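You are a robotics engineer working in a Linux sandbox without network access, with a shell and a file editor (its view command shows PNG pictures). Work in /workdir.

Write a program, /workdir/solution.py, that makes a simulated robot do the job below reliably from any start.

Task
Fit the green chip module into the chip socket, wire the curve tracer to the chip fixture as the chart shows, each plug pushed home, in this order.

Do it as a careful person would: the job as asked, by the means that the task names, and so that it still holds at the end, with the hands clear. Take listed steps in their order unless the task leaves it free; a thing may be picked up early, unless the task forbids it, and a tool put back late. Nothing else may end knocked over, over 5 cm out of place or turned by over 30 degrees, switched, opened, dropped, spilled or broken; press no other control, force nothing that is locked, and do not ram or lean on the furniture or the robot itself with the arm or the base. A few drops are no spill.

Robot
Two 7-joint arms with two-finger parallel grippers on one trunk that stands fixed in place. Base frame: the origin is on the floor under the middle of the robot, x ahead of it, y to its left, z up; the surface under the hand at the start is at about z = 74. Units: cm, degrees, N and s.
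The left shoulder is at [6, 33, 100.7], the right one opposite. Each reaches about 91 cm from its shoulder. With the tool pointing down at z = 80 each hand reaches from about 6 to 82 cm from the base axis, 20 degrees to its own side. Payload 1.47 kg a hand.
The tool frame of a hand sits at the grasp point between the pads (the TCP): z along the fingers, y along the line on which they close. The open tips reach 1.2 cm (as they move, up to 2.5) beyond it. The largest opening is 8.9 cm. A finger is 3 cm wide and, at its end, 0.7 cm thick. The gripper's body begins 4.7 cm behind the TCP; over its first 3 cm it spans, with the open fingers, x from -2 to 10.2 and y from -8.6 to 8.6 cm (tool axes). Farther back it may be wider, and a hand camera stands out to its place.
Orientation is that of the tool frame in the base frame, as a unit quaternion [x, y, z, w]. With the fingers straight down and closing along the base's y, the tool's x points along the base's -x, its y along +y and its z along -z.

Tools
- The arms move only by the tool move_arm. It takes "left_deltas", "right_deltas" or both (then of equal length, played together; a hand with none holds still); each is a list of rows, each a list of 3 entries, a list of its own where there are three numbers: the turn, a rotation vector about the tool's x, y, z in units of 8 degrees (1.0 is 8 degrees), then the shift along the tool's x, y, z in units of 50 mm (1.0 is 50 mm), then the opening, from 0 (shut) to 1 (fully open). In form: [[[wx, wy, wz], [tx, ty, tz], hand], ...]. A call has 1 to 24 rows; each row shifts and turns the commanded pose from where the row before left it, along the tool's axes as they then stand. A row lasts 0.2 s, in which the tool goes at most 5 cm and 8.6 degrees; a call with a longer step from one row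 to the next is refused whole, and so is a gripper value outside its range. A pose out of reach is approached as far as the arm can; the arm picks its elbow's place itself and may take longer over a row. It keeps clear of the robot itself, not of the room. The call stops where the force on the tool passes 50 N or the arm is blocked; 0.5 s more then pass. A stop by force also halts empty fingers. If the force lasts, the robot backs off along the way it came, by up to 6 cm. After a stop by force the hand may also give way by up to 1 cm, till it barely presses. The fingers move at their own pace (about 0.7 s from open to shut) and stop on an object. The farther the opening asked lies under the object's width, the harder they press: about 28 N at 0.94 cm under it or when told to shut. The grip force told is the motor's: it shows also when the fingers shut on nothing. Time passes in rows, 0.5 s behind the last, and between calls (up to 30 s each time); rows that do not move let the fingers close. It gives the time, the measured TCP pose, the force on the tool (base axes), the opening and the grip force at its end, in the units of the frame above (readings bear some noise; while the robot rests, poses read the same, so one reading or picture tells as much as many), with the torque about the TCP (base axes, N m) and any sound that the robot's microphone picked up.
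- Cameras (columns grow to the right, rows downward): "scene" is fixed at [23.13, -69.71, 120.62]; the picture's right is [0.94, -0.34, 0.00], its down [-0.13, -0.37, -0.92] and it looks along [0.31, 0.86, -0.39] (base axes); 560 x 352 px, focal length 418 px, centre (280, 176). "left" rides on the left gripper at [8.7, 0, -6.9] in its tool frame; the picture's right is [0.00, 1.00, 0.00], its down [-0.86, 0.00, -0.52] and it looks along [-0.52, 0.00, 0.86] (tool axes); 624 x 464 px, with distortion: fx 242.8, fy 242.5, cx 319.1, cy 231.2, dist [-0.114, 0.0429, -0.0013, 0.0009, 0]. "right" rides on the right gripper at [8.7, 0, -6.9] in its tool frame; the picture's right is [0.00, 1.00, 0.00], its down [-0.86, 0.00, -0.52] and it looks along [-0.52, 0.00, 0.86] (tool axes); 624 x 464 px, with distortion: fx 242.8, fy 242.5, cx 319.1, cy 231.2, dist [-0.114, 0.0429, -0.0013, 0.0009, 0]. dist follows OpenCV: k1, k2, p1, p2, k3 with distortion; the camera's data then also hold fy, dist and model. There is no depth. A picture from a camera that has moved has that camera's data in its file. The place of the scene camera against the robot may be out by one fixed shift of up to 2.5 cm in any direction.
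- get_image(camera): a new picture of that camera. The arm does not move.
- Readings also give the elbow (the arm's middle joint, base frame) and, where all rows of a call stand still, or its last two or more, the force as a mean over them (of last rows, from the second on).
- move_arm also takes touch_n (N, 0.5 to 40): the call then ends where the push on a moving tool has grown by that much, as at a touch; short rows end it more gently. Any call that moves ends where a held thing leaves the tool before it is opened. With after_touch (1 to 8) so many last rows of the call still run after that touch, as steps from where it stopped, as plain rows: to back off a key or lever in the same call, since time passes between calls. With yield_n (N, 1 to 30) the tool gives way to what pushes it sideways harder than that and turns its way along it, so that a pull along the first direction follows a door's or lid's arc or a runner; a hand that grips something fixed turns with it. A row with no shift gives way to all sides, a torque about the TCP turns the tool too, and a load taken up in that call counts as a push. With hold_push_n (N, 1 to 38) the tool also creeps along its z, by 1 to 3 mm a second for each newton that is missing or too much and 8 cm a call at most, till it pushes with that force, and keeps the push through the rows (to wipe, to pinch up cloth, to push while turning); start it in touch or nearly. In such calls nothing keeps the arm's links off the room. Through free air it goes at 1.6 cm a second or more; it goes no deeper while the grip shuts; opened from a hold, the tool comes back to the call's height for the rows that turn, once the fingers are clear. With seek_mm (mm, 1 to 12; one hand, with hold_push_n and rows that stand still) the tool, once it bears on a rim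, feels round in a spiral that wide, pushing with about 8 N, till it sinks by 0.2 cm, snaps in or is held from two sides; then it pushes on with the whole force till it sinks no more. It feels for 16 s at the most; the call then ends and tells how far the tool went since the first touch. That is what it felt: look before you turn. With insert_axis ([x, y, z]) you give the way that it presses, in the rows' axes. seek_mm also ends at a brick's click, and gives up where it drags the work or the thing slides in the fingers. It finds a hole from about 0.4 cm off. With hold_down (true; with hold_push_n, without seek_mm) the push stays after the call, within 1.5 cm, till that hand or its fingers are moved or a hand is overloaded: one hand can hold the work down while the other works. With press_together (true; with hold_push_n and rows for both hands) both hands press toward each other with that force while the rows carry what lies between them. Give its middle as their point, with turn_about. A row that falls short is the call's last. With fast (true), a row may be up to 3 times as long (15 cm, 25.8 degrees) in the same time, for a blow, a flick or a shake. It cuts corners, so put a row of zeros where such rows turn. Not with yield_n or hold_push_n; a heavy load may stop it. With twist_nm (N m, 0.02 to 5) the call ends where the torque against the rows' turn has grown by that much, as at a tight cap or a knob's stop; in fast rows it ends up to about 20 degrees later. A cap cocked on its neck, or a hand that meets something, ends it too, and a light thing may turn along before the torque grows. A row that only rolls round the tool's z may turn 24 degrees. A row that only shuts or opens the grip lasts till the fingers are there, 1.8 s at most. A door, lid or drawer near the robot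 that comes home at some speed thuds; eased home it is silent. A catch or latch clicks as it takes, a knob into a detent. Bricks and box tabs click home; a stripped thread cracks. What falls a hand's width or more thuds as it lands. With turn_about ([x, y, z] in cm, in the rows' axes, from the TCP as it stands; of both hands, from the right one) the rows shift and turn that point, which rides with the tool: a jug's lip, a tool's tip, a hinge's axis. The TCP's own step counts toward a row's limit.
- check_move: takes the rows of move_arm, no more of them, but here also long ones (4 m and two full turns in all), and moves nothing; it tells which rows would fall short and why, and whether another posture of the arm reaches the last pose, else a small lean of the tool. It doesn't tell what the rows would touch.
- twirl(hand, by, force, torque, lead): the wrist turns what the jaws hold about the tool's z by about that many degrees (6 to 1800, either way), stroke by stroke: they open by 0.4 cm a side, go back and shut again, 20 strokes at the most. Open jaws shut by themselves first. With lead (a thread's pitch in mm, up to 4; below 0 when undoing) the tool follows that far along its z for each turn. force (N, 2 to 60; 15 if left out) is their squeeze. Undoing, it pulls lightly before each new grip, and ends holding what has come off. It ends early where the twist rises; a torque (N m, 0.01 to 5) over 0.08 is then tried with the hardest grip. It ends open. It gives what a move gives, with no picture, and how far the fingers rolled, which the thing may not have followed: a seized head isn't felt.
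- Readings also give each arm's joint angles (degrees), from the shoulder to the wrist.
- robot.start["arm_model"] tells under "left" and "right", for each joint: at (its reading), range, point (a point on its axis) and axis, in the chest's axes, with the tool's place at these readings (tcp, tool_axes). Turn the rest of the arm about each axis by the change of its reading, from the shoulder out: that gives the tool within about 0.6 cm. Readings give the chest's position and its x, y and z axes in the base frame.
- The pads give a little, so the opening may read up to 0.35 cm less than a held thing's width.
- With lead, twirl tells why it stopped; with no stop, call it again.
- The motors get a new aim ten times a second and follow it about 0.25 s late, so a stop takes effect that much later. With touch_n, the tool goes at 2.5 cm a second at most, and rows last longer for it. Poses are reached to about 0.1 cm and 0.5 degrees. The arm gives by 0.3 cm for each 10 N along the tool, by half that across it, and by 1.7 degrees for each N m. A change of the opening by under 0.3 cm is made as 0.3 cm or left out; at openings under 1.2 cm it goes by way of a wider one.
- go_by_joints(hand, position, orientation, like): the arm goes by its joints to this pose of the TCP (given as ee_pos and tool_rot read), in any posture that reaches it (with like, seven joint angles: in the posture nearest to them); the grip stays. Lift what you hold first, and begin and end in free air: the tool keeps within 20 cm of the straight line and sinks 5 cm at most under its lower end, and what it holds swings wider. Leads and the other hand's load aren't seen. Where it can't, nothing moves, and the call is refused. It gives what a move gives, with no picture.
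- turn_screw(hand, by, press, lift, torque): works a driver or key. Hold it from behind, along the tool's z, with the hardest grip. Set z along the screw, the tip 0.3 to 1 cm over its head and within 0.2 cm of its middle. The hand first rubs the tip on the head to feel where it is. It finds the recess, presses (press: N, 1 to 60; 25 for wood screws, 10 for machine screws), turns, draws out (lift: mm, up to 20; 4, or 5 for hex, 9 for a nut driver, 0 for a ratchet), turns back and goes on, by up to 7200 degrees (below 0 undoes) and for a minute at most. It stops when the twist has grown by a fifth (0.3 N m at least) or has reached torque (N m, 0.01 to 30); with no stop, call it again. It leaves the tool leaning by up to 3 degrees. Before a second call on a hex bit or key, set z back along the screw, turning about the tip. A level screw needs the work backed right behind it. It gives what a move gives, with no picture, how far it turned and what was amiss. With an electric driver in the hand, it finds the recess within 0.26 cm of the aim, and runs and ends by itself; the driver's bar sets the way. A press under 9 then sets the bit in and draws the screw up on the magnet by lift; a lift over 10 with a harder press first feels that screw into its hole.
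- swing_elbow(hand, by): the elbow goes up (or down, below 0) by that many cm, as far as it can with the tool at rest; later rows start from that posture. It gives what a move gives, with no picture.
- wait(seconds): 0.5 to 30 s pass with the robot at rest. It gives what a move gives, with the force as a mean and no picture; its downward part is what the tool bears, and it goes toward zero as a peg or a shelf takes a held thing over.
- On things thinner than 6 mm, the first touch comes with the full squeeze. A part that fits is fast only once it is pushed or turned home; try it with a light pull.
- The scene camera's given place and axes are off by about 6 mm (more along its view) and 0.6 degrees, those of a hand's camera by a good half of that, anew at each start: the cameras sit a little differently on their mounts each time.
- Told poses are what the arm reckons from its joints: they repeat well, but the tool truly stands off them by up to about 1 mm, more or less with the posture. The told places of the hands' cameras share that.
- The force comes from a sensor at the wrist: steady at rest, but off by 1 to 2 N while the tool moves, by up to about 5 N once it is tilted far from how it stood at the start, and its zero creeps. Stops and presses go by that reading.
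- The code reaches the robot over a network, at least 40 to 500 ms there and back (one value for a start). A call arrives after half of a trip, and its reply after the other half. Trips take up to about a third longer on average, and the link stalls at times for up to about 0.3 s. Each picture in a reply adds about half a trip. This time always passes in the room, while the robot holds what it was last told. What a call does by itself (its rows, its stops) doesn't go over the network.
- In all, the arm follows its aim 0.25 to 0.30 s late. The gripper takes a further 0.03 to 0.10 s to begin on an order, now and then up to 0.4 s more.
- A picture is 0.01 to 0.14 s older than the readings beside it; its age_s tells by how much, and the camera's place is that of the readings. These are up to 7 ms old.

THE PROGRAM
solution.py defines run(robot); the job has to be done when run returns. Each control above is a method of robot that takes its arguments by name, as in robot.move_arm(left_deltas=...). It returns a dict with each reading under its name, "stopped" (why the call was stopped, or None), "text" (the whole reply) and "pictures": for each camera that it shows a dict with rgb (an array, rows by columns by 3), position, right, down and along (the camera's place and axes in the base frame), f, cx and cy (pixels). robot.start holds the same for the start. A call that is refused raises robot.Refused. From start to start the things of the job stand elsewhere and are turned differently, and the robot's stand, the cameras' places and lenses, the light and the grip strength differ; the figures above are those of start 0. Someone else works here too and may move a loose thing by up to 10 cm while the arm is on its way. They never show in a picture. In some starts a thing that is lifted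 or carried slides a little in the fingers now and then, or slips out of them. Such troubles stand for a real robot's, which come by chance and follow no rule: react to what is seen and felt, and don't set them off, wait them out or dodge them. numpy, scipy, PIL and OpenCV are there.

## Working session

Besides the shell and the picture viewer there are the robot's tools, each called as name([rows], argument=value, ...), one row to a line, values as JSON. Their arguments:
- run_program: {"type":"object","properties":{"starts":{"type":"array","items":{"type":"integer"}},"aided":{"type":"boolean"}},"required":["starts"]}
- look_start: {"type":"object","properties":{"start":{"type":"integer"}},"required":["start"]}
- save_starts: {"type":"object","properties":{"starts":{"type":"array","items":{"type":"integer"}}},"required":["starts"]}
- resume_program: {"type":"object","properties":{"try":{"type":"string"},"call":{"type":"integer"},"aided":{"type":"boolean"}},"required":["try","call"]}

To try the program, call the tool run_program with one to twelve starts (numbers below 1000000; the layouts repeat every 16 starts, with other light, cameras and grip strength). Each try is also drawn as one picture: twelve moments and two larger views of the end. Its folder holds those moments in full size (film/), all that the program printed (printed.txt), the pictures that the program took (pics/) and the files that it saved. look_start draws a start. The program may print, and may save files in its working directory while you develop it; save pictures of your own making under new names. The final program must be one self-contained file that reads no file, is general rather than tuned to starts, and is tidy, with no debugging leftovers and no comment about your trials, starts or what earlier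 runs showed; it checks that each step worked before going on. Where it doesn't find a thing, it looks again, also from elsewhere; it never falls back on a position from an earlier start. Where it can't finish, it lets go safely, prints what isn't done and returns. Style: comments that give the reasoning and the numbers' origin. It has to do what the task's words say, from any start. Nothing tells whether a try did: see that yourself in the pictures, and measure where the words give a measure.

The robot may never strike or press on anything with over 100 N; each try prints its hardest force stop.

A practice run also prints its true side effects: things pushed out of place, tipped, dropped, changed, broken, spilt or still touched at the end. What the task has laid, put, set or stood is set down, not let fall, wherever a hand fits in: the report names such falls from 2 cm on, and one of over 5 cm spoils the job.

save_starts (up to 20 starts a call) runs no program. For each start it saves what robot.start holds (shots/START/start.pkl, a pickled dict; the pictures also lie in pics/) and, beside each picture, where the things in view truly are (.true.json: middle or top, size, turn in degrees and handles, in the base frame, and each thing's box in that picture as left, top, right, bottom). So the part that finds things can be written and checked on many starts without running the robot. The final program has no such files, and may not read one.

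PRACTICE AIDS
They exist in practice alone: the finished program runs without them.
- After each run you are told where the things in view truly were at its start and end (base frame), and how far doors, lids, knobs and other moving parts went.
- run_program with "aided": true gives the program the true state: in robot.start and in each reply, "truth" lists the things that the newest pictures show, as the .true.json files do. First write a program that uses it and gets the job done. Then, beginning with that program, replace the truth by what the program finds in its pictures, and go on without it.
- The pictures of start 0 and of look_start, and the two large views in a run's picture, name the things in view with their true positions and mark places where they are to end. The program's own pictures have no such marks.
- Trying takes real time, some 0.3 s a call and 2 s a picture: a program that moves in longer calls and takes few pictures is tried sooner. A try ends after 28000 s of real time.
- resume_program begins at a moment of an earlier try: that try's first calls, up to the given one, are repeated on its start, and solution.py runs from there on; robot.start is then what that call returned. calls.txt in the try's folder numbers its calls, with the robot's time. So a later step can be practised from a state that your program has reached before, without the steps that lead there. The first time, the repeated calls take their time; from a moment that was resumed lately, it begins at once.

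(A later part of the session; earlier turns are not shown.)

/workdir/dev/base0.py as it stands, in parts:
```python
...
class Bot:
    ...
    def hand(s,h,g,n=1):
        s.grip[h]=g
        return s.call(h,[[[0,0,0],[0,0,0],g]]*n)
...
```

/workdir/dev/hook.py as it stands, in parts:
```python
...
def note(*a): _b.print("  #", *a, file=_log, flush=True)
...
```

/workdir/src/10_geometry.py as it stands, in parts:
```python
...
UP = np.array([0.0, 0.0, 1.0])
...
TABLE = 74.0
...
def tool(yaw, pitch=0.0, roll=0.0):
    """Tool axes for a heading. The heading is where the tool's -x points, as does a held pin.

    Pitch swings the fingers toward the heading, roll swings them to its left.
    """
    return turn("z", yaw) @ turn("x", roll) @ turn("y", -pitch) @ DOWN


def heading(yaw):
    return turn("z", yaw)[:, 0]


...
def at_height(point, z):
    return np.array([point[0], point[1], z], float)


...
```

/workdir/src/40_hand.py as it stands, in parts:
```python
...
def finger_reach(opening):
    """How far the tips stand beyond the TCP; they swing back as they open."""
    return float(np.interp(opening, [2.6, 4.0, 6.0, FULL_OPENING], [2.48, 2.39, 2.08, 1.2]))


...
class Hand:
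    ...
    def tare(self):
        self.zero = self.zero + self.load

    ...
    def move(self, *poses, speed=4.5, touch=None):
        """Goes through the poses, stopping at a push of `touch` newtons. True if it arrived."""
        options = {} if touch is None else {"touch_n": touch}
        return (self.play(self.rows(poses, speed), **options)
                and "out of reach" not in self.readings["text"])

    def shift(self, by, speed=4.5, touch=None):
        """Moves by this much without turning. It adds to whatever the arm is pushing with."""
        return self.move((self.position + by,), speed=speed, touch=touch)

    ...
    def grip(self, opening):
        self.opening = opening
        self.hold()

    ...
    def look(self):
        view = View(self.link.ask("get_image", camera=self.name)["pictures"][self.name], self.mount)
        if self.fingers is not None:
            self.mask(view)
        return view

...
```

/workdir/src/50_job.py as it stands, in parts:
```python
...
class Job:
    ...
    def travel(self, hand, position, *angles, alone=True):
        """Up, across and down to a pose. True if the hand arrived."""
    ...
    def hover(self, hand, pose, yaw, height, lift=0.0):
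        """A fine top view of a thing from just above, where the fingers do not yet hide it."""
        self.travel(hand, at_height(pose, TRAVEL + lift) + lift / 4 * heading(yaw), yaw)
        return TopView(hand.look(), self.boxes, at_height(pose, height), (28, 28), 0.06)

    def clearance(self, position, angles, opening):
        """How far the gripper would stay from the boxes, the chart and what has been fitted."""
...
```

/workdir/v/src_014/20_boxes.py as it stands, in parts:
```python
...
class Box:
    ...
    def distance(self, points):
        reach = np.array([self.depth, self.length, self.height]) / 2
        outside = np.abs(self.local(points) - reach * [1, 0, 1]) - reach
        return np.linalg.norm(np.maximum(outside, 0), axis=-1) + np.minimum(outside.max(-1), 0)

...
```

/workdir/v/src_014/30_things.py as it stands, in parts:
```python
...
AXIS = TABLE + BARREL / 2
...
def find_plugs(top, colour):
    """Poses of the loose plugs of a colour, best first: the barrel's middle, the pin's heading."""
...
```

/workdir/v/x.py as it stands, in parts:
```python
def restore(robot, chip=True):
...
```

```bash
cd /workdir; W=220 ./lg 023 65
```

```text
1 [564/3] R travel/hover/experiment 15  [51.98, -15.2, 86.9] F [-0.1, -1.0, 0.3] w 2.2 j [33, 12, -12, -60]  
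2 PIC 1 right hover/experiment
  # PLUG [ 51.97 -15.27 259.  ] 1.4294419910265832
  # pitch 2
3 [569/9] R travel/experiment 17  [51.55, -15.2, 79.75] F [0.2, -0.9, 0.2] w 0.0 j [26, 18, -4, -157]  
4 [570/9] R experiment 1  [51.53, -15.21, 78.71] F [0.0, -1.1, 0.0] w 0.0 j [26, 19, -4, -157]  
5 [572/14] R experiment 4 {'touch_n': 3} [51.51, -15.26, 77.66] F [0.0, -1.3, 1.1] w 0.0 j [26, 20, -4, -157] STOP 
6 PIC 2 right experiment
7 [574/26] R experiment 7 {'hold_push_n': 5} [49.83, -15.05, 77.61] F [0.4, 1.5, 4.9] w 0.0 j [26, 18, -4, -156]  
8 PIC 3 right experiment
9 [576/31] R experiment 1  [49.61, -15.26, 78.79] F [-0.1, -0.6, 0.6] w 0.0 j [26, 16, -3, -156]  
10 [580/37] R travel/hover/experiment 17  [52.01, -15.26, 86.99] F [-0.2, -1.3, 0.1] w 0.0 j [30, 11, -9, -60]  
11 PIC 4 right hover/experiment
  # PLUG [ 51.8  -15.51 259.5 ] 1.5886190602572734
  # pitch 2
12 [586/45] R travel/experiment 17  [51.48, -15.48, 79.67] F [0.2, -0.9, -0.2] w 0.0 j [24, 18, -2, -157]  
13 [588/47] R experiment 1  [51.45, -15.45, 78.65] F [0.0, -1.3, 0.2] w 0.0 j [23, 19, -2, -157]  
14 [590/51] R experiment 4 {'touch_n': 3} [51.53, -15.48, 77.68] F [0.2, -0.8, 0.0] w 0.0 j [23, 20, -2, -157] STOP 
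15 PIC 5 right experiment
16 [592/64] R experiment 8 {'hold_push_n': 5} [49.45, -15.21, 77.62] F [1.0, 0.1, 4.9] w 0.0 j [24, 18, -1, -155]  
17 PIC 6 right experiment
18 [594/69] R experiment 1  [49.35, -15.44, 78.76] F [0.0, -1.0, 0.2] w 0.0 j [24, 16, -1, -155]  
19 [598/75] R travel/hover/experiment 17  [51.83, -15.49, 87.11] F [0.3, -1.0, 0.0] w 0.0 j [27, 11, -6, -59]  
20 PIC 7 right hover/experiment
  # PLUG [ 51.7  -15.78 264.  ] 1.6810536073283657
  # pitch 2
21 [603/81] R travel/experiment 17  [51.33, -15.71, 79.55] F [0.3, -0.9, 0.5] w 0.0 j [22, 17, -1, -156]  
22 [604/82] R experiment 1  [51.39, -15.72, 78.53] F [0.0, -1.1, 0.1] w 0.0 j [22, 19, -1, -156]  
23 [606/86] R experiment 4 {'touch_n': 3} [51.46, -15.72, 77.68] F [-0.3, -1.3, 3.4] w 0.0 j [22, 20, -1, -156] STOP 
24 PIC 8 right experiment
25 [609/100] R experiment 8 {'hold_push_n': 5} [49.18, -15.54, 77.61] F [-0.1, -0.4, 3.8] w 0.0 j [22, 17, 0, -154]  
26 PIC 9 right experiment
27 [611/104] R experiment 1  [48.98, -15.69, 78.79] F [0.0, -0.7, 0.3] w 0.0 j [22, 15, 0, -155]  
28 [615/109] R travel/hover/experiment 17  [51.77, -15.71, 87.05] F [0.1, -0.8, 0.1] w 0.0 j [26, 11, -5, -59]  
29 PIC 10 right hover/experiment
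  # PLUG [ 51.34 -15.98 269.  ] 2.0306164061685745
```

```bash
cd /workdir; C=3 ./pv 23 65 1 2 3 8 9 10
```

```text
(no output)
```

View /workdir/v/p.png

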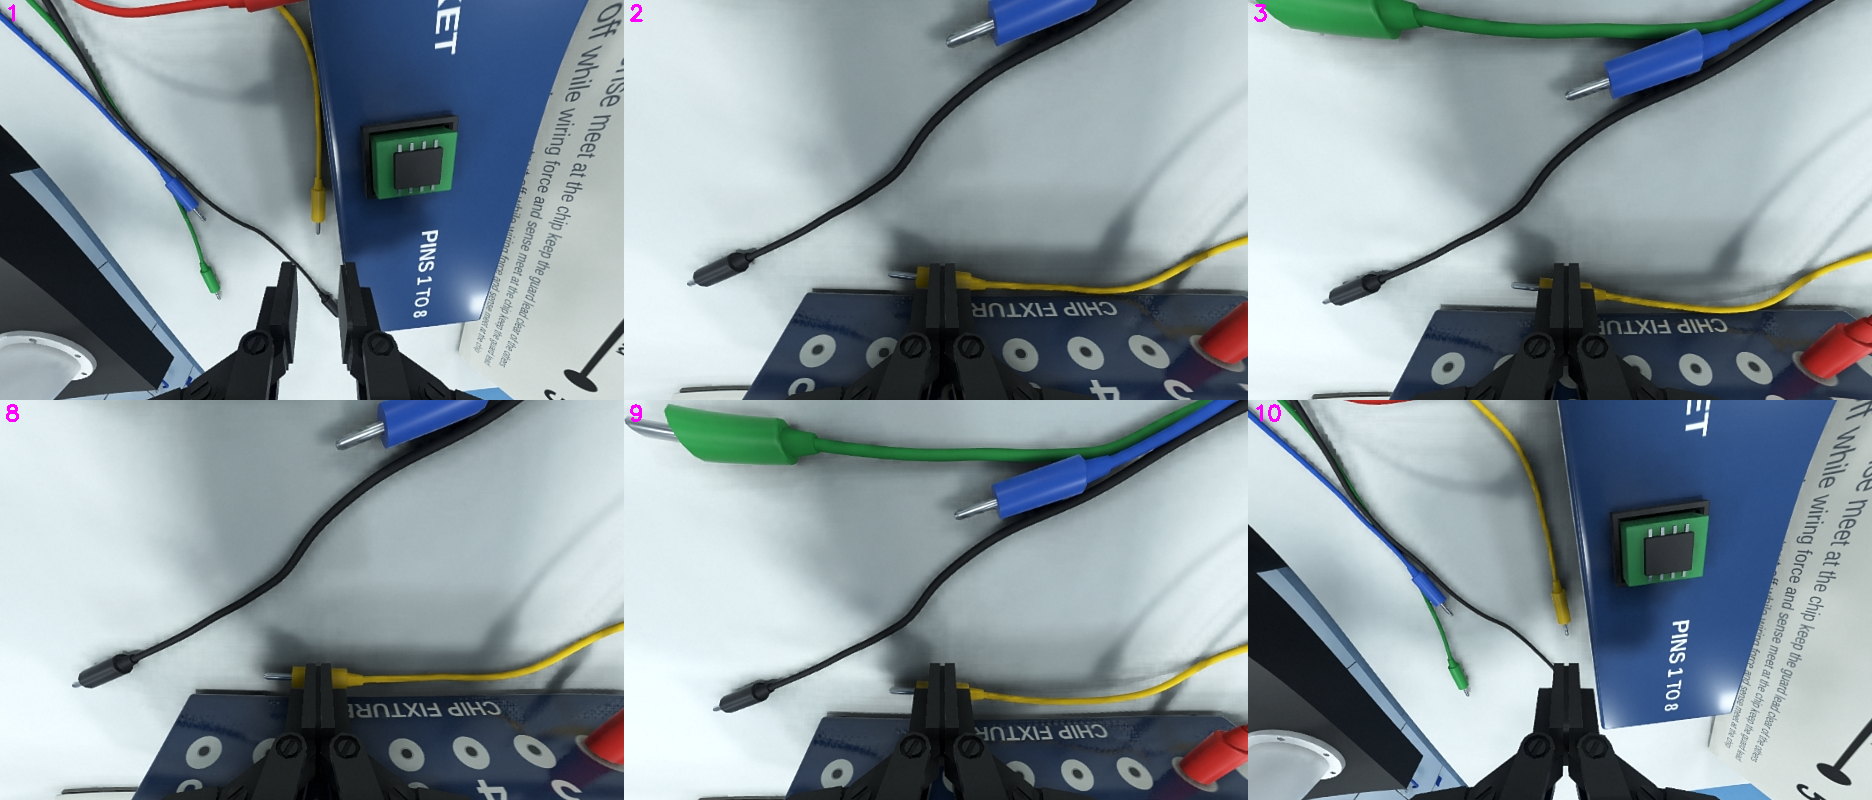

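```bash
cd /workdir; cat > dev/x_drag.py <<'EOF'

def experiment(robot):
    job = restore(robot); hand, box = job.right, job.fixture
    pose = np.array([52.0, -15.3, 259])
    for k in range(3):
        top = job.hover(hand, pose, 259, AXIS)
        pose = find_plugs(top, "yellow")[0]
        point = at_height(pose, AXIS); gap = box.distance(point)
        note("PLUG", pose, gap)
        if gap > 4 or k == 2: break
        out = -heading(box.yaw)
        yaw = pose[2] + 90
        for pitch in range(0, 30, 2):
            angles = (yaw, pitch, 0)
            tip = at_height(point + 0.25 * heading(pose[2]), TABLE + 0.45)
            position = tip - tool(*angles) @ [-0.8, 0, finger_reach(5.5)]
            if job.clearance(position, angles, 6.6) > 0.25: break
        note("pitch", pitch)
        hand.opening = 6.6
        job.travel(hand, position + 2.4 * UP, *angles)
        hand.shift(-1.0 * UP); hand.tare()
        hand.shift(position - hand.position, speed=0.4, touch=4)
        hand.look()
        hand.grip(0)
        hand.look()
        hand.shift(0.3 * UP)
        hand.shift(out * 5, speed=1, touch=6)
        hand.look()
        hand.shift(-0.3 * UP)
        hand.grip(6.6)
        hand.shift(1.5 * UP)
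        pose[:2] += out[:2] * 4
EOF
./mkres 22 65 45 dev/x_drag.py
```

```text
1756 solution.py
```

resume_program(try="022_start65", call=303)

```text
start 65: the program ran to its end; ended at 609 s after 30 calls; force stops 0; side effects: none; picture: runs/024_start65/film.png
truly, at the start (base frame, cm): green chip module middle [45.3, -36.5, 74.9], turned 54.0 degrees; chip socket top [57.3, -10.0, 82.2], turned -92.0 degrees; blue test lead middle [37.7, 13.0, 74.3]; blue test plug middle [35.1, 39.8, 74.6], turned 11.0 degrees; blue test plug middle [39.9, -14.0, 74.6], turned -165.0 degrees; red test lead middle [33.0, 4.5, 74.2]; red test plug middle [34.8, 31.5, 74.6], turned 179.0 degrees; red test plug middle [30.7, -22.4, 74.6], turned -4.0 degrees; green test lead middle [40.0, -2.7, 74.2]; green test plug middle [41.8, 24.3, 74.6], turned 175.0 degrees; green test plug middle [38.3, -29.7, 74.6], turned -2.0 degrees; black test lead middle [48.9, -8.1, 74.2]; black test plug middle [45.7, 18.8, 74.6], turned 165.0 degrees; black test plug middle [52.4, -34.9, 74.6], turned 147.0 degrees; yellow test lead middle [49.1, 12.9, 74.2]; yellow test plug middle [47.7, 39.9, 74.6], turned 5.0 degrees
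truly, at the end (base frame, cm): green chip module middle [57.2, -10.0, 83.1], turned 88.0 degrees; chip socket top [57.3, -10.0, 82.2], turned -92.0 degrees; blue test lead middle [37.9, 9.1, 75.0]; blue test plug middle [53.9, 14.3, 78.2], turned 89.0 degrees; blue test plug middle [40.4, -12.3, 74.7], turned 9.0 degrees; red test lead middle [40.6, 13.0, 75.9]; red test plug middle [53.9, 26.9, 78.2], turned -88.0 degrees; red test plug middle [52.5, -1.6, 78.2], turned -93.0 degrees; green test lead middle [39.9, 3.2, 74.9]; green test plug middle [54.0, 18.5, 78.2], turned -88.0 degrees; green test plug middle [38.6, -22.3, 74.6], turned 176.0 degrees; black test lead middle [43.2, -5.3, 75.1]; black test plug middle [53.9, 10.1, 78.2], turned -88.0 degrees; black test plug middle [51.3, -28.5, 74.6], turned -157.0 degrees; yellow test lead middle [45.3, 7.9, 75.0]; yellow test plug middle [53.9, 22.7, 78.2], turned -89.0 degrees
```

```bash
cd /workdir; W=170 ./lg 024 65; C=3 ./pv 24 65 2 3 4 5 7 9
```

```text
1 [564/3] R travel/hover/experiment 15  [51.98, -15.23, 86.96] F [-0.2, -0.9, 0.0] w 2.2 j [33, 11, -12, -60]  
2 PIC 1 right hover/experiment
  # PLUG [ 51.95 -15.31 259.  ] 1.4441167402838104
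  # pitch 16
3 [568/8] R travel/experiment 16  [50.56, -15.25, 78.71] F [-0.7, -0.9, 0.3] w 6.59 j [32, 15, -10, -125]  
4 [570/9] R experiment 1  [50.61, -15.21, 77.69] F [-0.7, -1.1, 0.6] w 6.59 j [33, 16, -10, -124]  
5 [571/12] R experiment 4 {'touch_n': 4} [50.54, -15.34, 76.36] F [-0.2, -0.9, 0.4] w 6.59 j [35, 19, -13, -125]  
6 PIC 2 right experiment
7 [574/22] R grip/experiment 1  [50.67, -15.37, 76.79] F [-1.7, -2.6, 8.7] w 3.92 j [35, 18, -13, -125]  
8 PIC 3 right experiment
9 [575/28] R experiment 1  [50.66, -15.36, 76.79] F [0.5, -1.3, 3.6] w 3.92 j [35, 18, -13, -125]  
10 [576/34] R experiment 6 {'touch_n': 6} [50.61, -15.21, 77.17] F [-5.2, -2.2, 9.9] w 0.0 j [35, 17, -13, -125] STOP 
11 PIC 4 right experiment
12 [578/37] R experiment 1  [50.61, -15.22, 77.15] F [-8.5, -3.2, 17.0] w 0.0 j [35, 17, -13, -124]  
13 [580/43] R grip/experiment 1  [50.6, -15.25, 77.07] F [-0.5, -0.9, 0.3] w 6.62 j [35, 17, -13, -124]  
14 [581/44] R experiment 1  [50.67, -15.33, 77.85] F [-0.8, -1.2, 0.4] w 6.62 j [34, 16, -12, -126]  
15 [586/47] R travel/hover/experiment 17  [47.88, -15.2, 87.02] F [0.3, -0.9, -0.3] w 6.62 j [33, 5, -10, -57]  
16 PIC 5 right hover/experiment
  # PLUG [ 52.63 -15.08 267.5 ] 0.7721633705351678
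  # pitch 28
17 [590/51] R travel/experiment 17  [51.02, -15.23, 78.36] F [-0.1, -1.0, 0.2] w 6.62 j [39, 17, -22, -83]  
18 [592/52] R experiment 1  [50.91, -15.23, 77.39] F [-0.6, -1.5, 0.3] w 6.62 j [40, 19, -24, -78]  
19 [593/55] R experiment 4 {'touch_n': 4} [50.93, -15.33, 76.47] F [-0.8, -1.6, 1.8] w 6.62 j [41, 21, -24, -72] STOP 
20 PIC 6 right experiment
21 [596/61] R grip/experiment 1  [50.88, -15.11, 76.92] F [-4.1, -0.5, 10.1] w 2.95 j [41, 20, -24, -72]  
22 PIC 7 right experiment
23 [597/64] R experiment 1  [50.88, -15.11, 76.93] F [-1.4, 0.5, 3.7] w 2.95 j [41, 20, -24, -74]  
24 [599/71] R experiment 6 {'touch_n': 6} [49.76, -15.2, 76.94] F [-1.3, -0.9, 3.4] w 2.95 j [41, 19, -24, -72] STOP 
25 PIC 8 right experiment
26 [601/74] R experiment 1  [49.77, -15.21, 76.93] F [-5.3, -2.7, 12.6] w 2.95 j [42, 19, -25, -69]  
27 [603/78] R grip/experiment 1  [49.69, -15.23, 76.94] F [-0.6, -1.1, 0.6] w 6.59 j [42, 19, -25, -69]  
28 [604/79] R experiment 1  [49.79, -15.29, 77.88] F [-0.9, -1.4, 0.5] w 6.59 j [41, 16, -24, -78]  
29 [608/83] R travel/hover/experiment 18  [48.65, -15.0, 87.06] F [0.1, -0.9, 0.2] w 6.59 j [35, 6, -12, -57]  
30 PIC 9 right hover/experiment
  # PLUG [ 51.6  -15.44 271.5 ] 1.7842093484266401
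```

View /workdir/v/p.png

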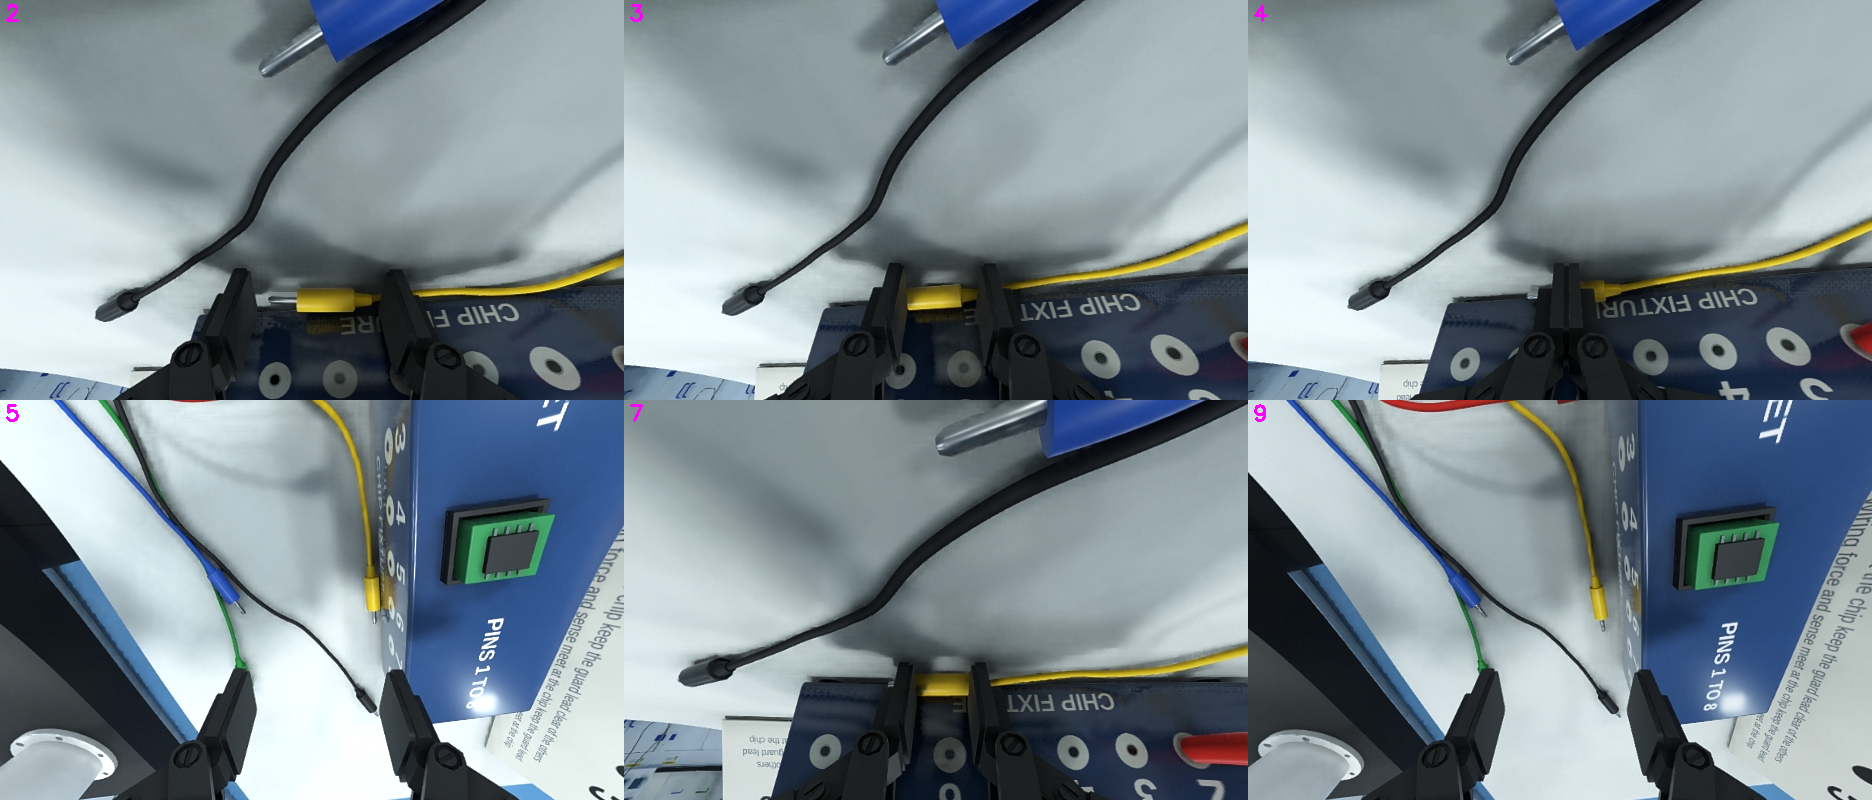

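```bash
cd /workdir; cat > dev/x_drag.py <<'EOF'

def experiment(robot):
    job = restore(robot); hand, box = job.right, job.fixture
    pose = np.array([52.0, -15.3, 259])
    for k in range(3):
        top = job.hover(hand, pose, 259, AXIS)
        pose = find_plugs(top, "yellow")[0]
        point = at_height(pose, AXIS); gap = box.distance(point)
        note("PLUG", pose, gap)
        if k == 2: break
        out = -heading(box.yaw)
        for pitch in range(0, 30, 2):
            angles = (box.yaw, pitch, 0)
            tip = at_height(point, TABLE + 0.85)
            position = tip - tool(*angles) @ [-min(0.9, 1.85 - gap) if gap < 1.85 else 0, 0, finger_reach(3)] if 0 else tip - tool(*angles) @ [-np.clip(1.9 - gap, 0.6, 1.25), 0, finger_reach(3)]
            if job.clearance(position, angles, 4.0) > 0.25: break
        note("pitch", pitch, position)
        hand.opening = 4.0
        job.travel(hand, position + 2.4 * UP, *angles)
        hand.shift(-1.0 * UP); hand.tare()
        hand.shift(position - 0.2 * UP - hand.position, speed=0.4, touch=3)
        hand.look()
        hand.shift(0.08 * UP)
        hand.grip(0)
        hand.look()
        hand.shift(3.5 * UP + out * 1.5, touch=6)
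        hand.look()
        hand.move((hand.position + out * 3, box.yaw + 30), touch=6)
        hand.move((position + 3 * UP + out * 1.0, box.yaw), touch=6)
        hand.look()
        hand.move((position + 1 * UP - out * 0.0,), touch=6)
        hand.shift(-1.2 * UP, speed=0.4, touch=3)
        hand.grip(4.0)
        hand.shift(1.5 * UP)
EOF
./mkres 22 65 45 dev/x_drag.py
```

```text
1758 solution.py
```

resume_program(try="022_start65", call=303)

```text
start 65: the program ran to its end; ended at 624 s after 38 calls; force stops 0; side effects: none; picture: runs/025_start65/film.png
truly, at the start (base frame, cm): green chip module middle [45.3, -36.5, 74.9], turned 54.0 degrees; chip socket top [57.3, -10.0, 82.2], turned -92.0 degrees; blue test lead middle [37.7, 13.0, 74.3]; blue test plug middle [35.1, 39.8, 74.6], turned 11.0 degrees; blue test plug middle [39.9, -14.0, 74.6], turned -165.0 degrees; red test lead middle [33.0, 4.5, 74.2]; red test plug middle [34.8, 31.5, 74.6], turned 179.0 degrees; red test plug middle [30.7, -22.4, 74.6], turned -4.0 degrees; green test lead middle [40.0, -2.7, 74.2]; green test plug middle [41.8, 24.3, 74.6], turned 175.0 degrees; green test plug middle [38.3, -29.7, 74.6], turned -2.0 degrees; black test lead middle [48.9, -8.1, 74.2]; black test plug middle [45.7, 18.8, 74.6], turned 165.0 degrees; black test plug middle [52.4, -34.9, 74.6], turned 147.0 degrees; yellow test lead middle [49.1, 12.9, 74.2]; yellow test plug middle [47.7, 39.9, 74.6], turned 5.0 degrees
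truly, at the end (base frame, cm): green chip module middle [57.2, -10.0, 83.1], turned 88.0 degrees; chip socket top [57.3, -10.0, 82.2], turned -92.0 degrees; blue test lead middle [37.9, 9.1, 75.0]; blue test plug middle [53.9, 14.3, 78.2], turned 89.0 degrees; blue test plug middle [40.4, -12.3, 74.7], turned 9.0 degrees; red test lead middle [40.6, 13.0, 75.9]; red test plug middle [53.9, 26.9, 78.2], turned -88.0 degrees; red test plug middle [52.5, -1.6, 78.2], turned -93.0 degrees; green test lead middle [39.9, 3.2, 74.9]; green test plug middle [54.0, 18.5, 78.2], turned -88.0 degrees; green test plug middle [38.6, -22.3, 74.6], turned 176.0 degrees; black test lead middle [43.2, -5.3, 75.1]; black test plug middle [53.9, 10.1, 78.2], turned -88.0 degrees; black test plug middle [51.3, -28.5, 74.6], turned -157.0 degrees; yellow test lead middle [46.1, 8.3, 75.0]; yellow test plug middle [53.9, 22.7, 78.2], turned -89.0 degrees
```

```bash
cd /workdir; W=170 ./lg 025 65; C=3 ./pv 25 65 2 3 4 7 8 9
```

```text
1 [564/3] R travel/hover/experiment 15  [52.04, -15.23, 87.03] F [0.1, -0.9, -0.2] w 2.2 j [32, 11, -12, -61]  
2 PIC 1 right hover/experiment
  # PLUG [ 51.96 -15.28 259.  ] 1.437109010127279
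  # pitch 6 [ 51.1  -15.25  77.23]
3 [569/8] R travel/experiment 17  [51.12, -15.22, 79.59] F [0.1, -0.9, 0.1] w 4.0 j [28, 16, -6, -153]  
4 [570/9] R experiment 1  [51.11, -15.21, 78.6] F [-0.1, -1.1, 0.1] w 4.0 j [28, 17, -5, -153]  
5 [572/15] R experiment 4 {'touch_n': 3} [51.1, -15.25, 77.26] F [-0.5, -1.2, 1.1] w 4.0 j [27, 19, -5, -153] STOP 
6 PIC 2 right experiment
7 [573/18] R experiment 1  [51.11, -15.24, 77.34] F [0.0, -0.7, 0.4] w 4.0 j [27, 19, -5, -153]  
8 [575/23] R grip/experiment 1  [51.17, -15.26, 77.57] F [-0.2, -0.6, 0.7] w 0.0 j [27, 19, -5, -153] STOP stopped in row 1 (right hand): the held thing left the tool; th
9 PIC 3 right experiment
10 [578/28] R experiment 1 {'touch_n': 6} [49.61, -15.24, 81.11] F [0.0, -1.0, 0.1] w 0.0 j [28, 12, -5, -152]  
11 PIC 4 right experiment
12 [581/31] R experiment 5 {'touch_n': 6} [46.68, -15.07, 81.04] F [0.0, -1.0, -0.6] w 0.0 j [-14, 12, 37, -175]  
13 [583/34] R experiment 5 {'touch_n': 6} [50.08, -15.32, 80.23] F [0.1, -1.0, -0.1] w 0.0 j [-8, 18, 30, -146]  
14 PIC 5 right experiment
15 [585/36] R experiment 1 {'touch_n': 6} [51.12, -15.25, 78.27] F [-0.2, -0.8, 0.2] w 0.0 j [-7, 22, 28, -144]  
16 [587/40] R experiment 4 {'touch_n': 3} [51.16, -15.29, 77.69] F [0.3, -0.6, 0.8] w 0.0 j [-6, 23, 28, -144] STOP 
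17 [588/42] R grip/experiment 1  [51.07, -15.23, 77.66] F [0.0, -0.7, 0.0] w 4.0 j [-6, 23, 28, -144]  
18 [589/43] R experiment 1  [51.1, -15.25, 79.2] F [0.0, -0.8, -0.2] w 4.0 j [-8, 21, 29, -145]  
19 [593/47] R travel/hover/experiment 17  [51.99, -15.22, 86.92] F [0.1, -1.1, 0.4] w 4.0 j [0, 12, 22, -53]  
20 PIC 6 right hover/experiment
  # PLUG [ 52.37 -14.55 262.5 ] 1.0459134635656957
  # pitch 6 [ 51.27 -14.51  77.2 ]
21 [598/52] R travel/experiment 17  [51.2, -14.44, 79.72] F [0.2, -0.7, 0.2] w 4.0 j [-5, 18, 28, -140]  
22 [599/53] R experiment 1  [51.27, -14.5, 78.63] F [-0.1, -1.4, -0.4] w 4.0 j [-5, 20, 27, -139]  
23 [602/57] R experiment 5 {'touch_n': 3} [51.29, -14.47, 77.21] F [0.0, -1.0, 0.7] w 4.0 j [-4, 22, 25, -137] STOP 
24 PIC 7 right experiment
25 [603/61] R experiment 1  [51.3, -14.47, 77.3] F [0.1, -0.8, 0.1] w 4.0 j [-4, 22, 26, -137]  
26 [604/66] R grip/experiment 1  [51.42, -14.48, 77.55] F [-0.2, -1.8, 4.7] w 0.0 j [-4, 22, 26, -137]  
27 PIC 8 right experiment
28 [607/72] R experiment 1 {'touch_n': 6} [49.79, -14.45, 80.76] F [-0.2, -1.1, 0.0] w 0.0 j [-7, 15, 30, -141]  
29 PIC 9 right experiment
30 [610/75] R experiment 5 {'touch_n': 6} [46.76, -14.34, 80.78] F [0.3, -1.1, -0.4] w 0.0 j [-13, 14, 38, -174]  
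31 [612/78] R experiment 5 {'touch_n': 6} [50.29, -14.45, 80.17] F [-0.1, -1.0, 0.2] w 0.0 j [-7, 19, 30, -144]  
32 PIC 10 right experiment
33 [614/80] R experiment 1 {'touch_n': 6} [51.31, -14.56, 78.18] F [0.1, -0.6, 0.2] w 0.0 j [-6, 24, 28, -143]  
34 [616/83] R experiment 4 {'touch_n': 3} [51.33, -14.57, 77.68] F [-0.3, -0.6, 0.8] w 0.0 j [-6, 24, 28, -142] STOP 
35 [618/87] R grip/experiment 1  [51.34, -14.57, 77.67] F [0.0, -0.7, 0.4] w 4.0 j [-6, 24, 28, -142]  
36 [619/88] R experiment 1  [51.25, -14.58, 79.14] F [0.2, -0.7, 0.0] w 4.0 j [-7, 22, 29, -144]  
37 [623/92] R travel/hover/experiment 17  [52.3, -14.57, 87.05] F [0.5, -0.7, 0.1] w 4.0 j [1, 13, 22, -53]  
38 PIC 11 right hover/experiment
  # PLUG [ 52.45 -14.59 263.5 ] 0.9624734135145703
```

View /workdir/v/p.png

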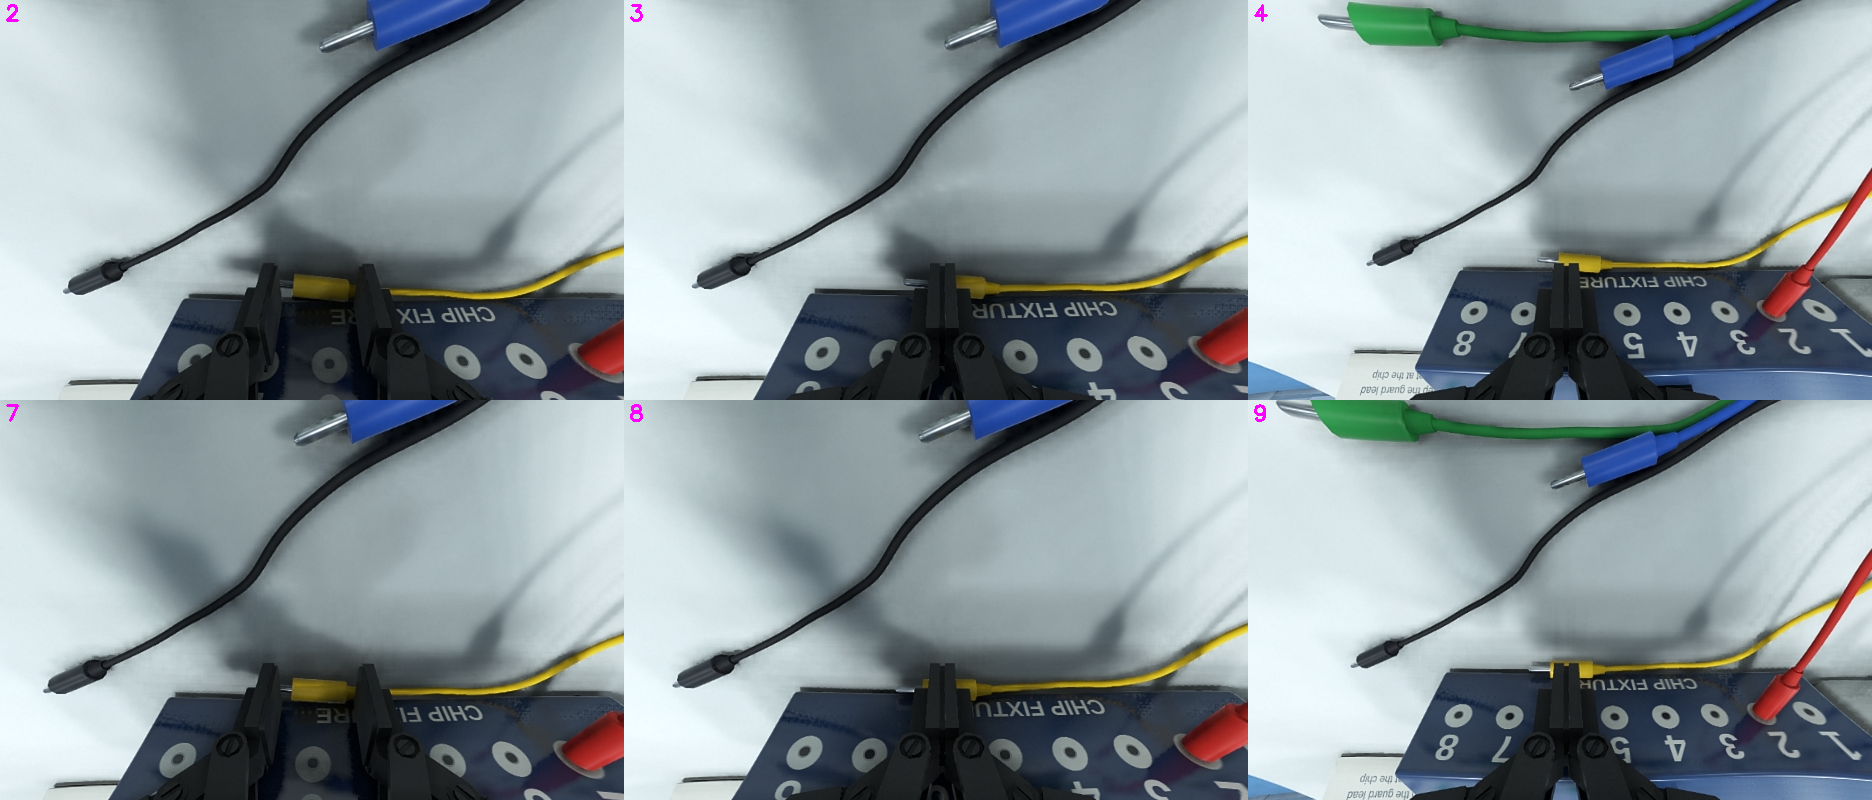

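```bash
cd /workdir; cat > dev/x_drag.py <<'EOF'

def experiment(robot):
    job = restore(robot); hand, box = job.right, job.fixture
    pose = np.array([52.0, -15.3, 259])
    for k in range(4):
        top = job.hover(hand, pose, 259, AXIS)
        pose = find_plugs(top, "yellow")[0]
        point = at_height(pose, AXIS); gap = box.distance(point)
        note("PLUG", pose, gap)
        if k == 3: break
        out = -heading(box.yaw) * (-1 if k == 1 else 1)
        for pitch in range(0, 30, 2):
            angles = (box.yaw, pitch, 0)
            tip = at_height(point, TABLE + 0.85)
            position = tip - tool(*angles) @ [-np.clip(1.9 - gap, 0.6, 1.25), 0, finger_reach(3)]
            if job.clearance(position, angles, 4.0) > 0.25: break
        note("pitch", pitch, position)
        hand.opening = 4.2
        job.travel(hand, position + 2.4 * UP, *angles)
        hand.shift(-1.0 * UP); hand.tare()
        hand.shift(position - 0.4 * UP - hand.position, speed=0.4, touch=3)
        hand.shift(-0.35 * UP)
        hand.look()
        hand.grip(0)
        hand.look()
        hand.shift(out * (4.5 if k != 1 else gap - 1.0), speed=0.5, touch=25)
        hand.look()
        hand.grip(4.2)
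        hand.shift(1.5 * UP)
        pose[:2] += out[:2] * 3
EOF
./mkres 22 65 45 dev/x_drag.py
```

```text
1754 solution.py
```

resume_program(try="022_start65", call=303)

```text
start 65: the program crashed; ended at 606 s after 28 calls; force stops 0; side effects: none; picture: runs/026_start65/film.png
truly, at the start (base frame, cm): green chip module middle [45.3, -36.5, 74.9], turned 54.0 degrees; chip socket top [57.3, -10.0, 82.2], turned -92.0 degrees; blue test lead middle [37.7, 13.0, 74.3]; blue test plug middle [35.1, 39.8, 74.6], turned 11.0 degrees; blue test plug middle [39.9, -14.0, 74.6], turned -165.0 degrees; red test lead middle [33.0, 4.5, 74.2]; red test plug middle [34.8, 31.5, 74.6], turned 179.0 degrees; red test plug middle [30.7, -22.4, 74.6], turned -4.0 degrees; green test lead middle [40.0, -2.7, 74.2]; green test plug middle [41.8, 24.3, 74.6], turned 175.0 degrees; green test plug middle [38.3, -29.7, 74.6], turned -2.0 degrees; black test lead middle [48.9, -8.1, 74.2]; black test plug middle [45.7, 18.8, 74.6], turned 165.0 degrees; black test plug middle [52.4, -34.9, 74.6], turned 147.0 degrees; yellow test lead middle [49.1, 12.9, 74.2]; yellow test plug middle [47.7, 39.9, 74.6], turned 5.0 degrees
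truly, at the end (base frame, cm): green chip module middle [57.2, -10.0, 83.1], turned 88.0 degrees; chip socket top [57.3, -10.0, 82.2], turned -92.0 degrees; blue test lead middle [37.9, 9.1, 75.0]; blue test plug middle [53.9, 14.3, 78.2], turned 89.0 degrees; blue test plug middle [40.4, -12.3, 74.7], turned 9.0 degrees; red test lead middle [40.6, 13.0, 75.9]; red test plug middle [53.9, 26.9, 78.2], turned -88.0 degrees; red test plug middle [52.5, -1.6, 78.2], turned -93.0 degrees; green test lead middle [39.9, 3.2, 74.9]; green test plug middle [54.0, 18.5, 78.2], turned -88.0 degrees; green test plug middle [38.6, -22.3, 74.6], turned 176.0 degrees; black test lead middle [43.2, -5.3, 75.1]; black test plug middle [53.9, 10.1, 78.2], turned -88.0 degrees; black test plug middle [51.3, -28.5, 74.6], turned -157.0 degrees; yellow test lead middle [46.0, 8.3, 75.0]; yellow test plug middle [53.9, 22.7, 78.2], turned -89.0 degrees
Traceback (most recent call last):
  File "solution.py", line 1712, in run
    try: (globals().get("experiment") or _real_run)(_Proxy(robot))
         ~~~~~~~~~~~~~~~~~~~~~~~~~~~~~~~~~~~~~~~~~~^^^^^^^^^^^^^^^
  File "solution.py", line 1731, in experiment
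    pose = find_plugs(top, "yellow")[0]
           ~~~~~~~~~~~~~~~~~~~~~~~~~^^^
IndexError: list index out of range
```

```bash
cd /workdir; W=140 ./lg 026 65 | grep -v PIC
```

```text
1 [564/4] R travel/hover/experiment 15  [51.98, -15.23, 86.96] F [-0.2, -0.9, 0.0] w 2.2 j [33, 11, -12, -60]  
  # PLUG [ 51.95 -15.31 259.  ] 1.4441167402838104
  # pitch 6 [ 51.1  -15.28  77.23]
3 [569/9] R travel/experiment 17  [51.1, -15.24, 79.7] F [0.1, -0.8, 0.1] w 4.21 j [27, 16, -5, -154]  
4 [570/10] R experiment 1  [51.08, -15.25, 78.68] F [-0.1, -1.2, 0.1] w 4.21 j [27, 17, -5, -154]  
5 [572/16] R experiment 5 {'touch_n': 3} [51.1, -15.24, 77.21] F [-0.1, -1.1, 1.0] w 4.21 j [27, 19, -5, -154] STOP 
6 [573/20] R experiment 1  [51.17, -15.25, 77.16] F [-0.6, -0.9, 6.5] w 4.21 j [27, 19, -5, -154]  
8 [575/28] R grip/experiment 1  [51.26, -15.22, 77.36] F [-0.3, -2.1, 8.1] w 2.99 j [27, 19, -5, -153]  
10 [577/38] R experiment 9 {'touch_n': 25} [49.22, -15.34, 77.46] F [-0.4, -0.8, 0.3] w 0.0 j [28, 16, -5, -150] STOP stopped in row 6 (righ
12 [579/42] R grip/experiment 1  [49.26, -15.32, 77.52] F [-0.2, -0.9, 0.2] w 4.21 j [28, 16, -5, -151]  
13 [580/43] R experiment 1  [49.26, -15.31, 79.0] F [0.0, -1.0, 0.0] w 4.21 j [28, 14, -5, -151]  
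14 [585/47] R travel/hover/experiment 17  [48.98, -15.26, 86.99] F [0.5, -1.0, 0.1] w 4.21 j [30, 7, -7, -58]  
  # PLUG [ 51.91 -14.83 259.  ] 1.4998798737451704
  # pitch 4 [ 51.14 -14.8   77.26]
16 [590/52] R travel/experiment 17  [51.18, -14.82, 79.7] F [0.3, -1.1, 0.1] w 4.21 j [25, 16, -3, -154]  
17 [591/54] R experiment 1  [51.19, -14.8, 78.63] F [-0.2, -1.1, -0.2] w 4.21 j [25, 18, -3, -154]  
18 [593/58] R experiment 5 {'touch_n': 3} [51.03, -14.79, 77.22] F [-0.2, -1.4, 1.3] w 4.21 j [25, 20, -2, -154] STOP 
19 [594/62] R experiment 1  [51.16, -14.81, 77.21] F [-0.2, -1.9, 4.8] w 4.25 j [25, 20, -3, -154]  
21 [596/67] R grip/experiment 1  [51.24, -14.73, 77.36] F [-2.2, -1.6, 8.7] w 2.99 j [25, 20, -2, -154]  
23 [597/72] R experiment 1 {'touch_n': 25} [51.54, -14.64, 77.36] F [-5.6, -2.0, 10.3] w 2.99 j [24, 20, -2, -154]  
25 [600/84] R grip/experiment 1  [51.62, -14.59, 77.58] F [0.0, -1.1, 0.1] w 4.21 j [24, 20, -2, -154]  
26 [601/85] R experiment 1  [51.6, -14.81, 78.34] F [0.3, -0.8, 0.1] w 4.21 j [24, 19, -2, -154]  
27 [606/90] R travel/hover/experiment 17  [54.92, -14.9, 87.03] F [0.1, -1.0, 0.1] w 4.21 j [30, 16, -10, -61]  
Traceback (most recent call last):
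  File "solution.py", line 1712, in run
    try: (globals().get("experiment") or _real_run)(_Proxy(robot))
         ~~~~~~~~~~~~~~~~~~~~~~~~~~~~~~~~~~~~~~~~~~^^^^^^^^^^^^^^^
  File "solution.py", line 1731, in experiment
    pose = find_plugs(top, "yellow")[0]
           ~~~~~~~~~~~~~~~~~~~~~~~~~^^^
IndexError: list index out of range
```

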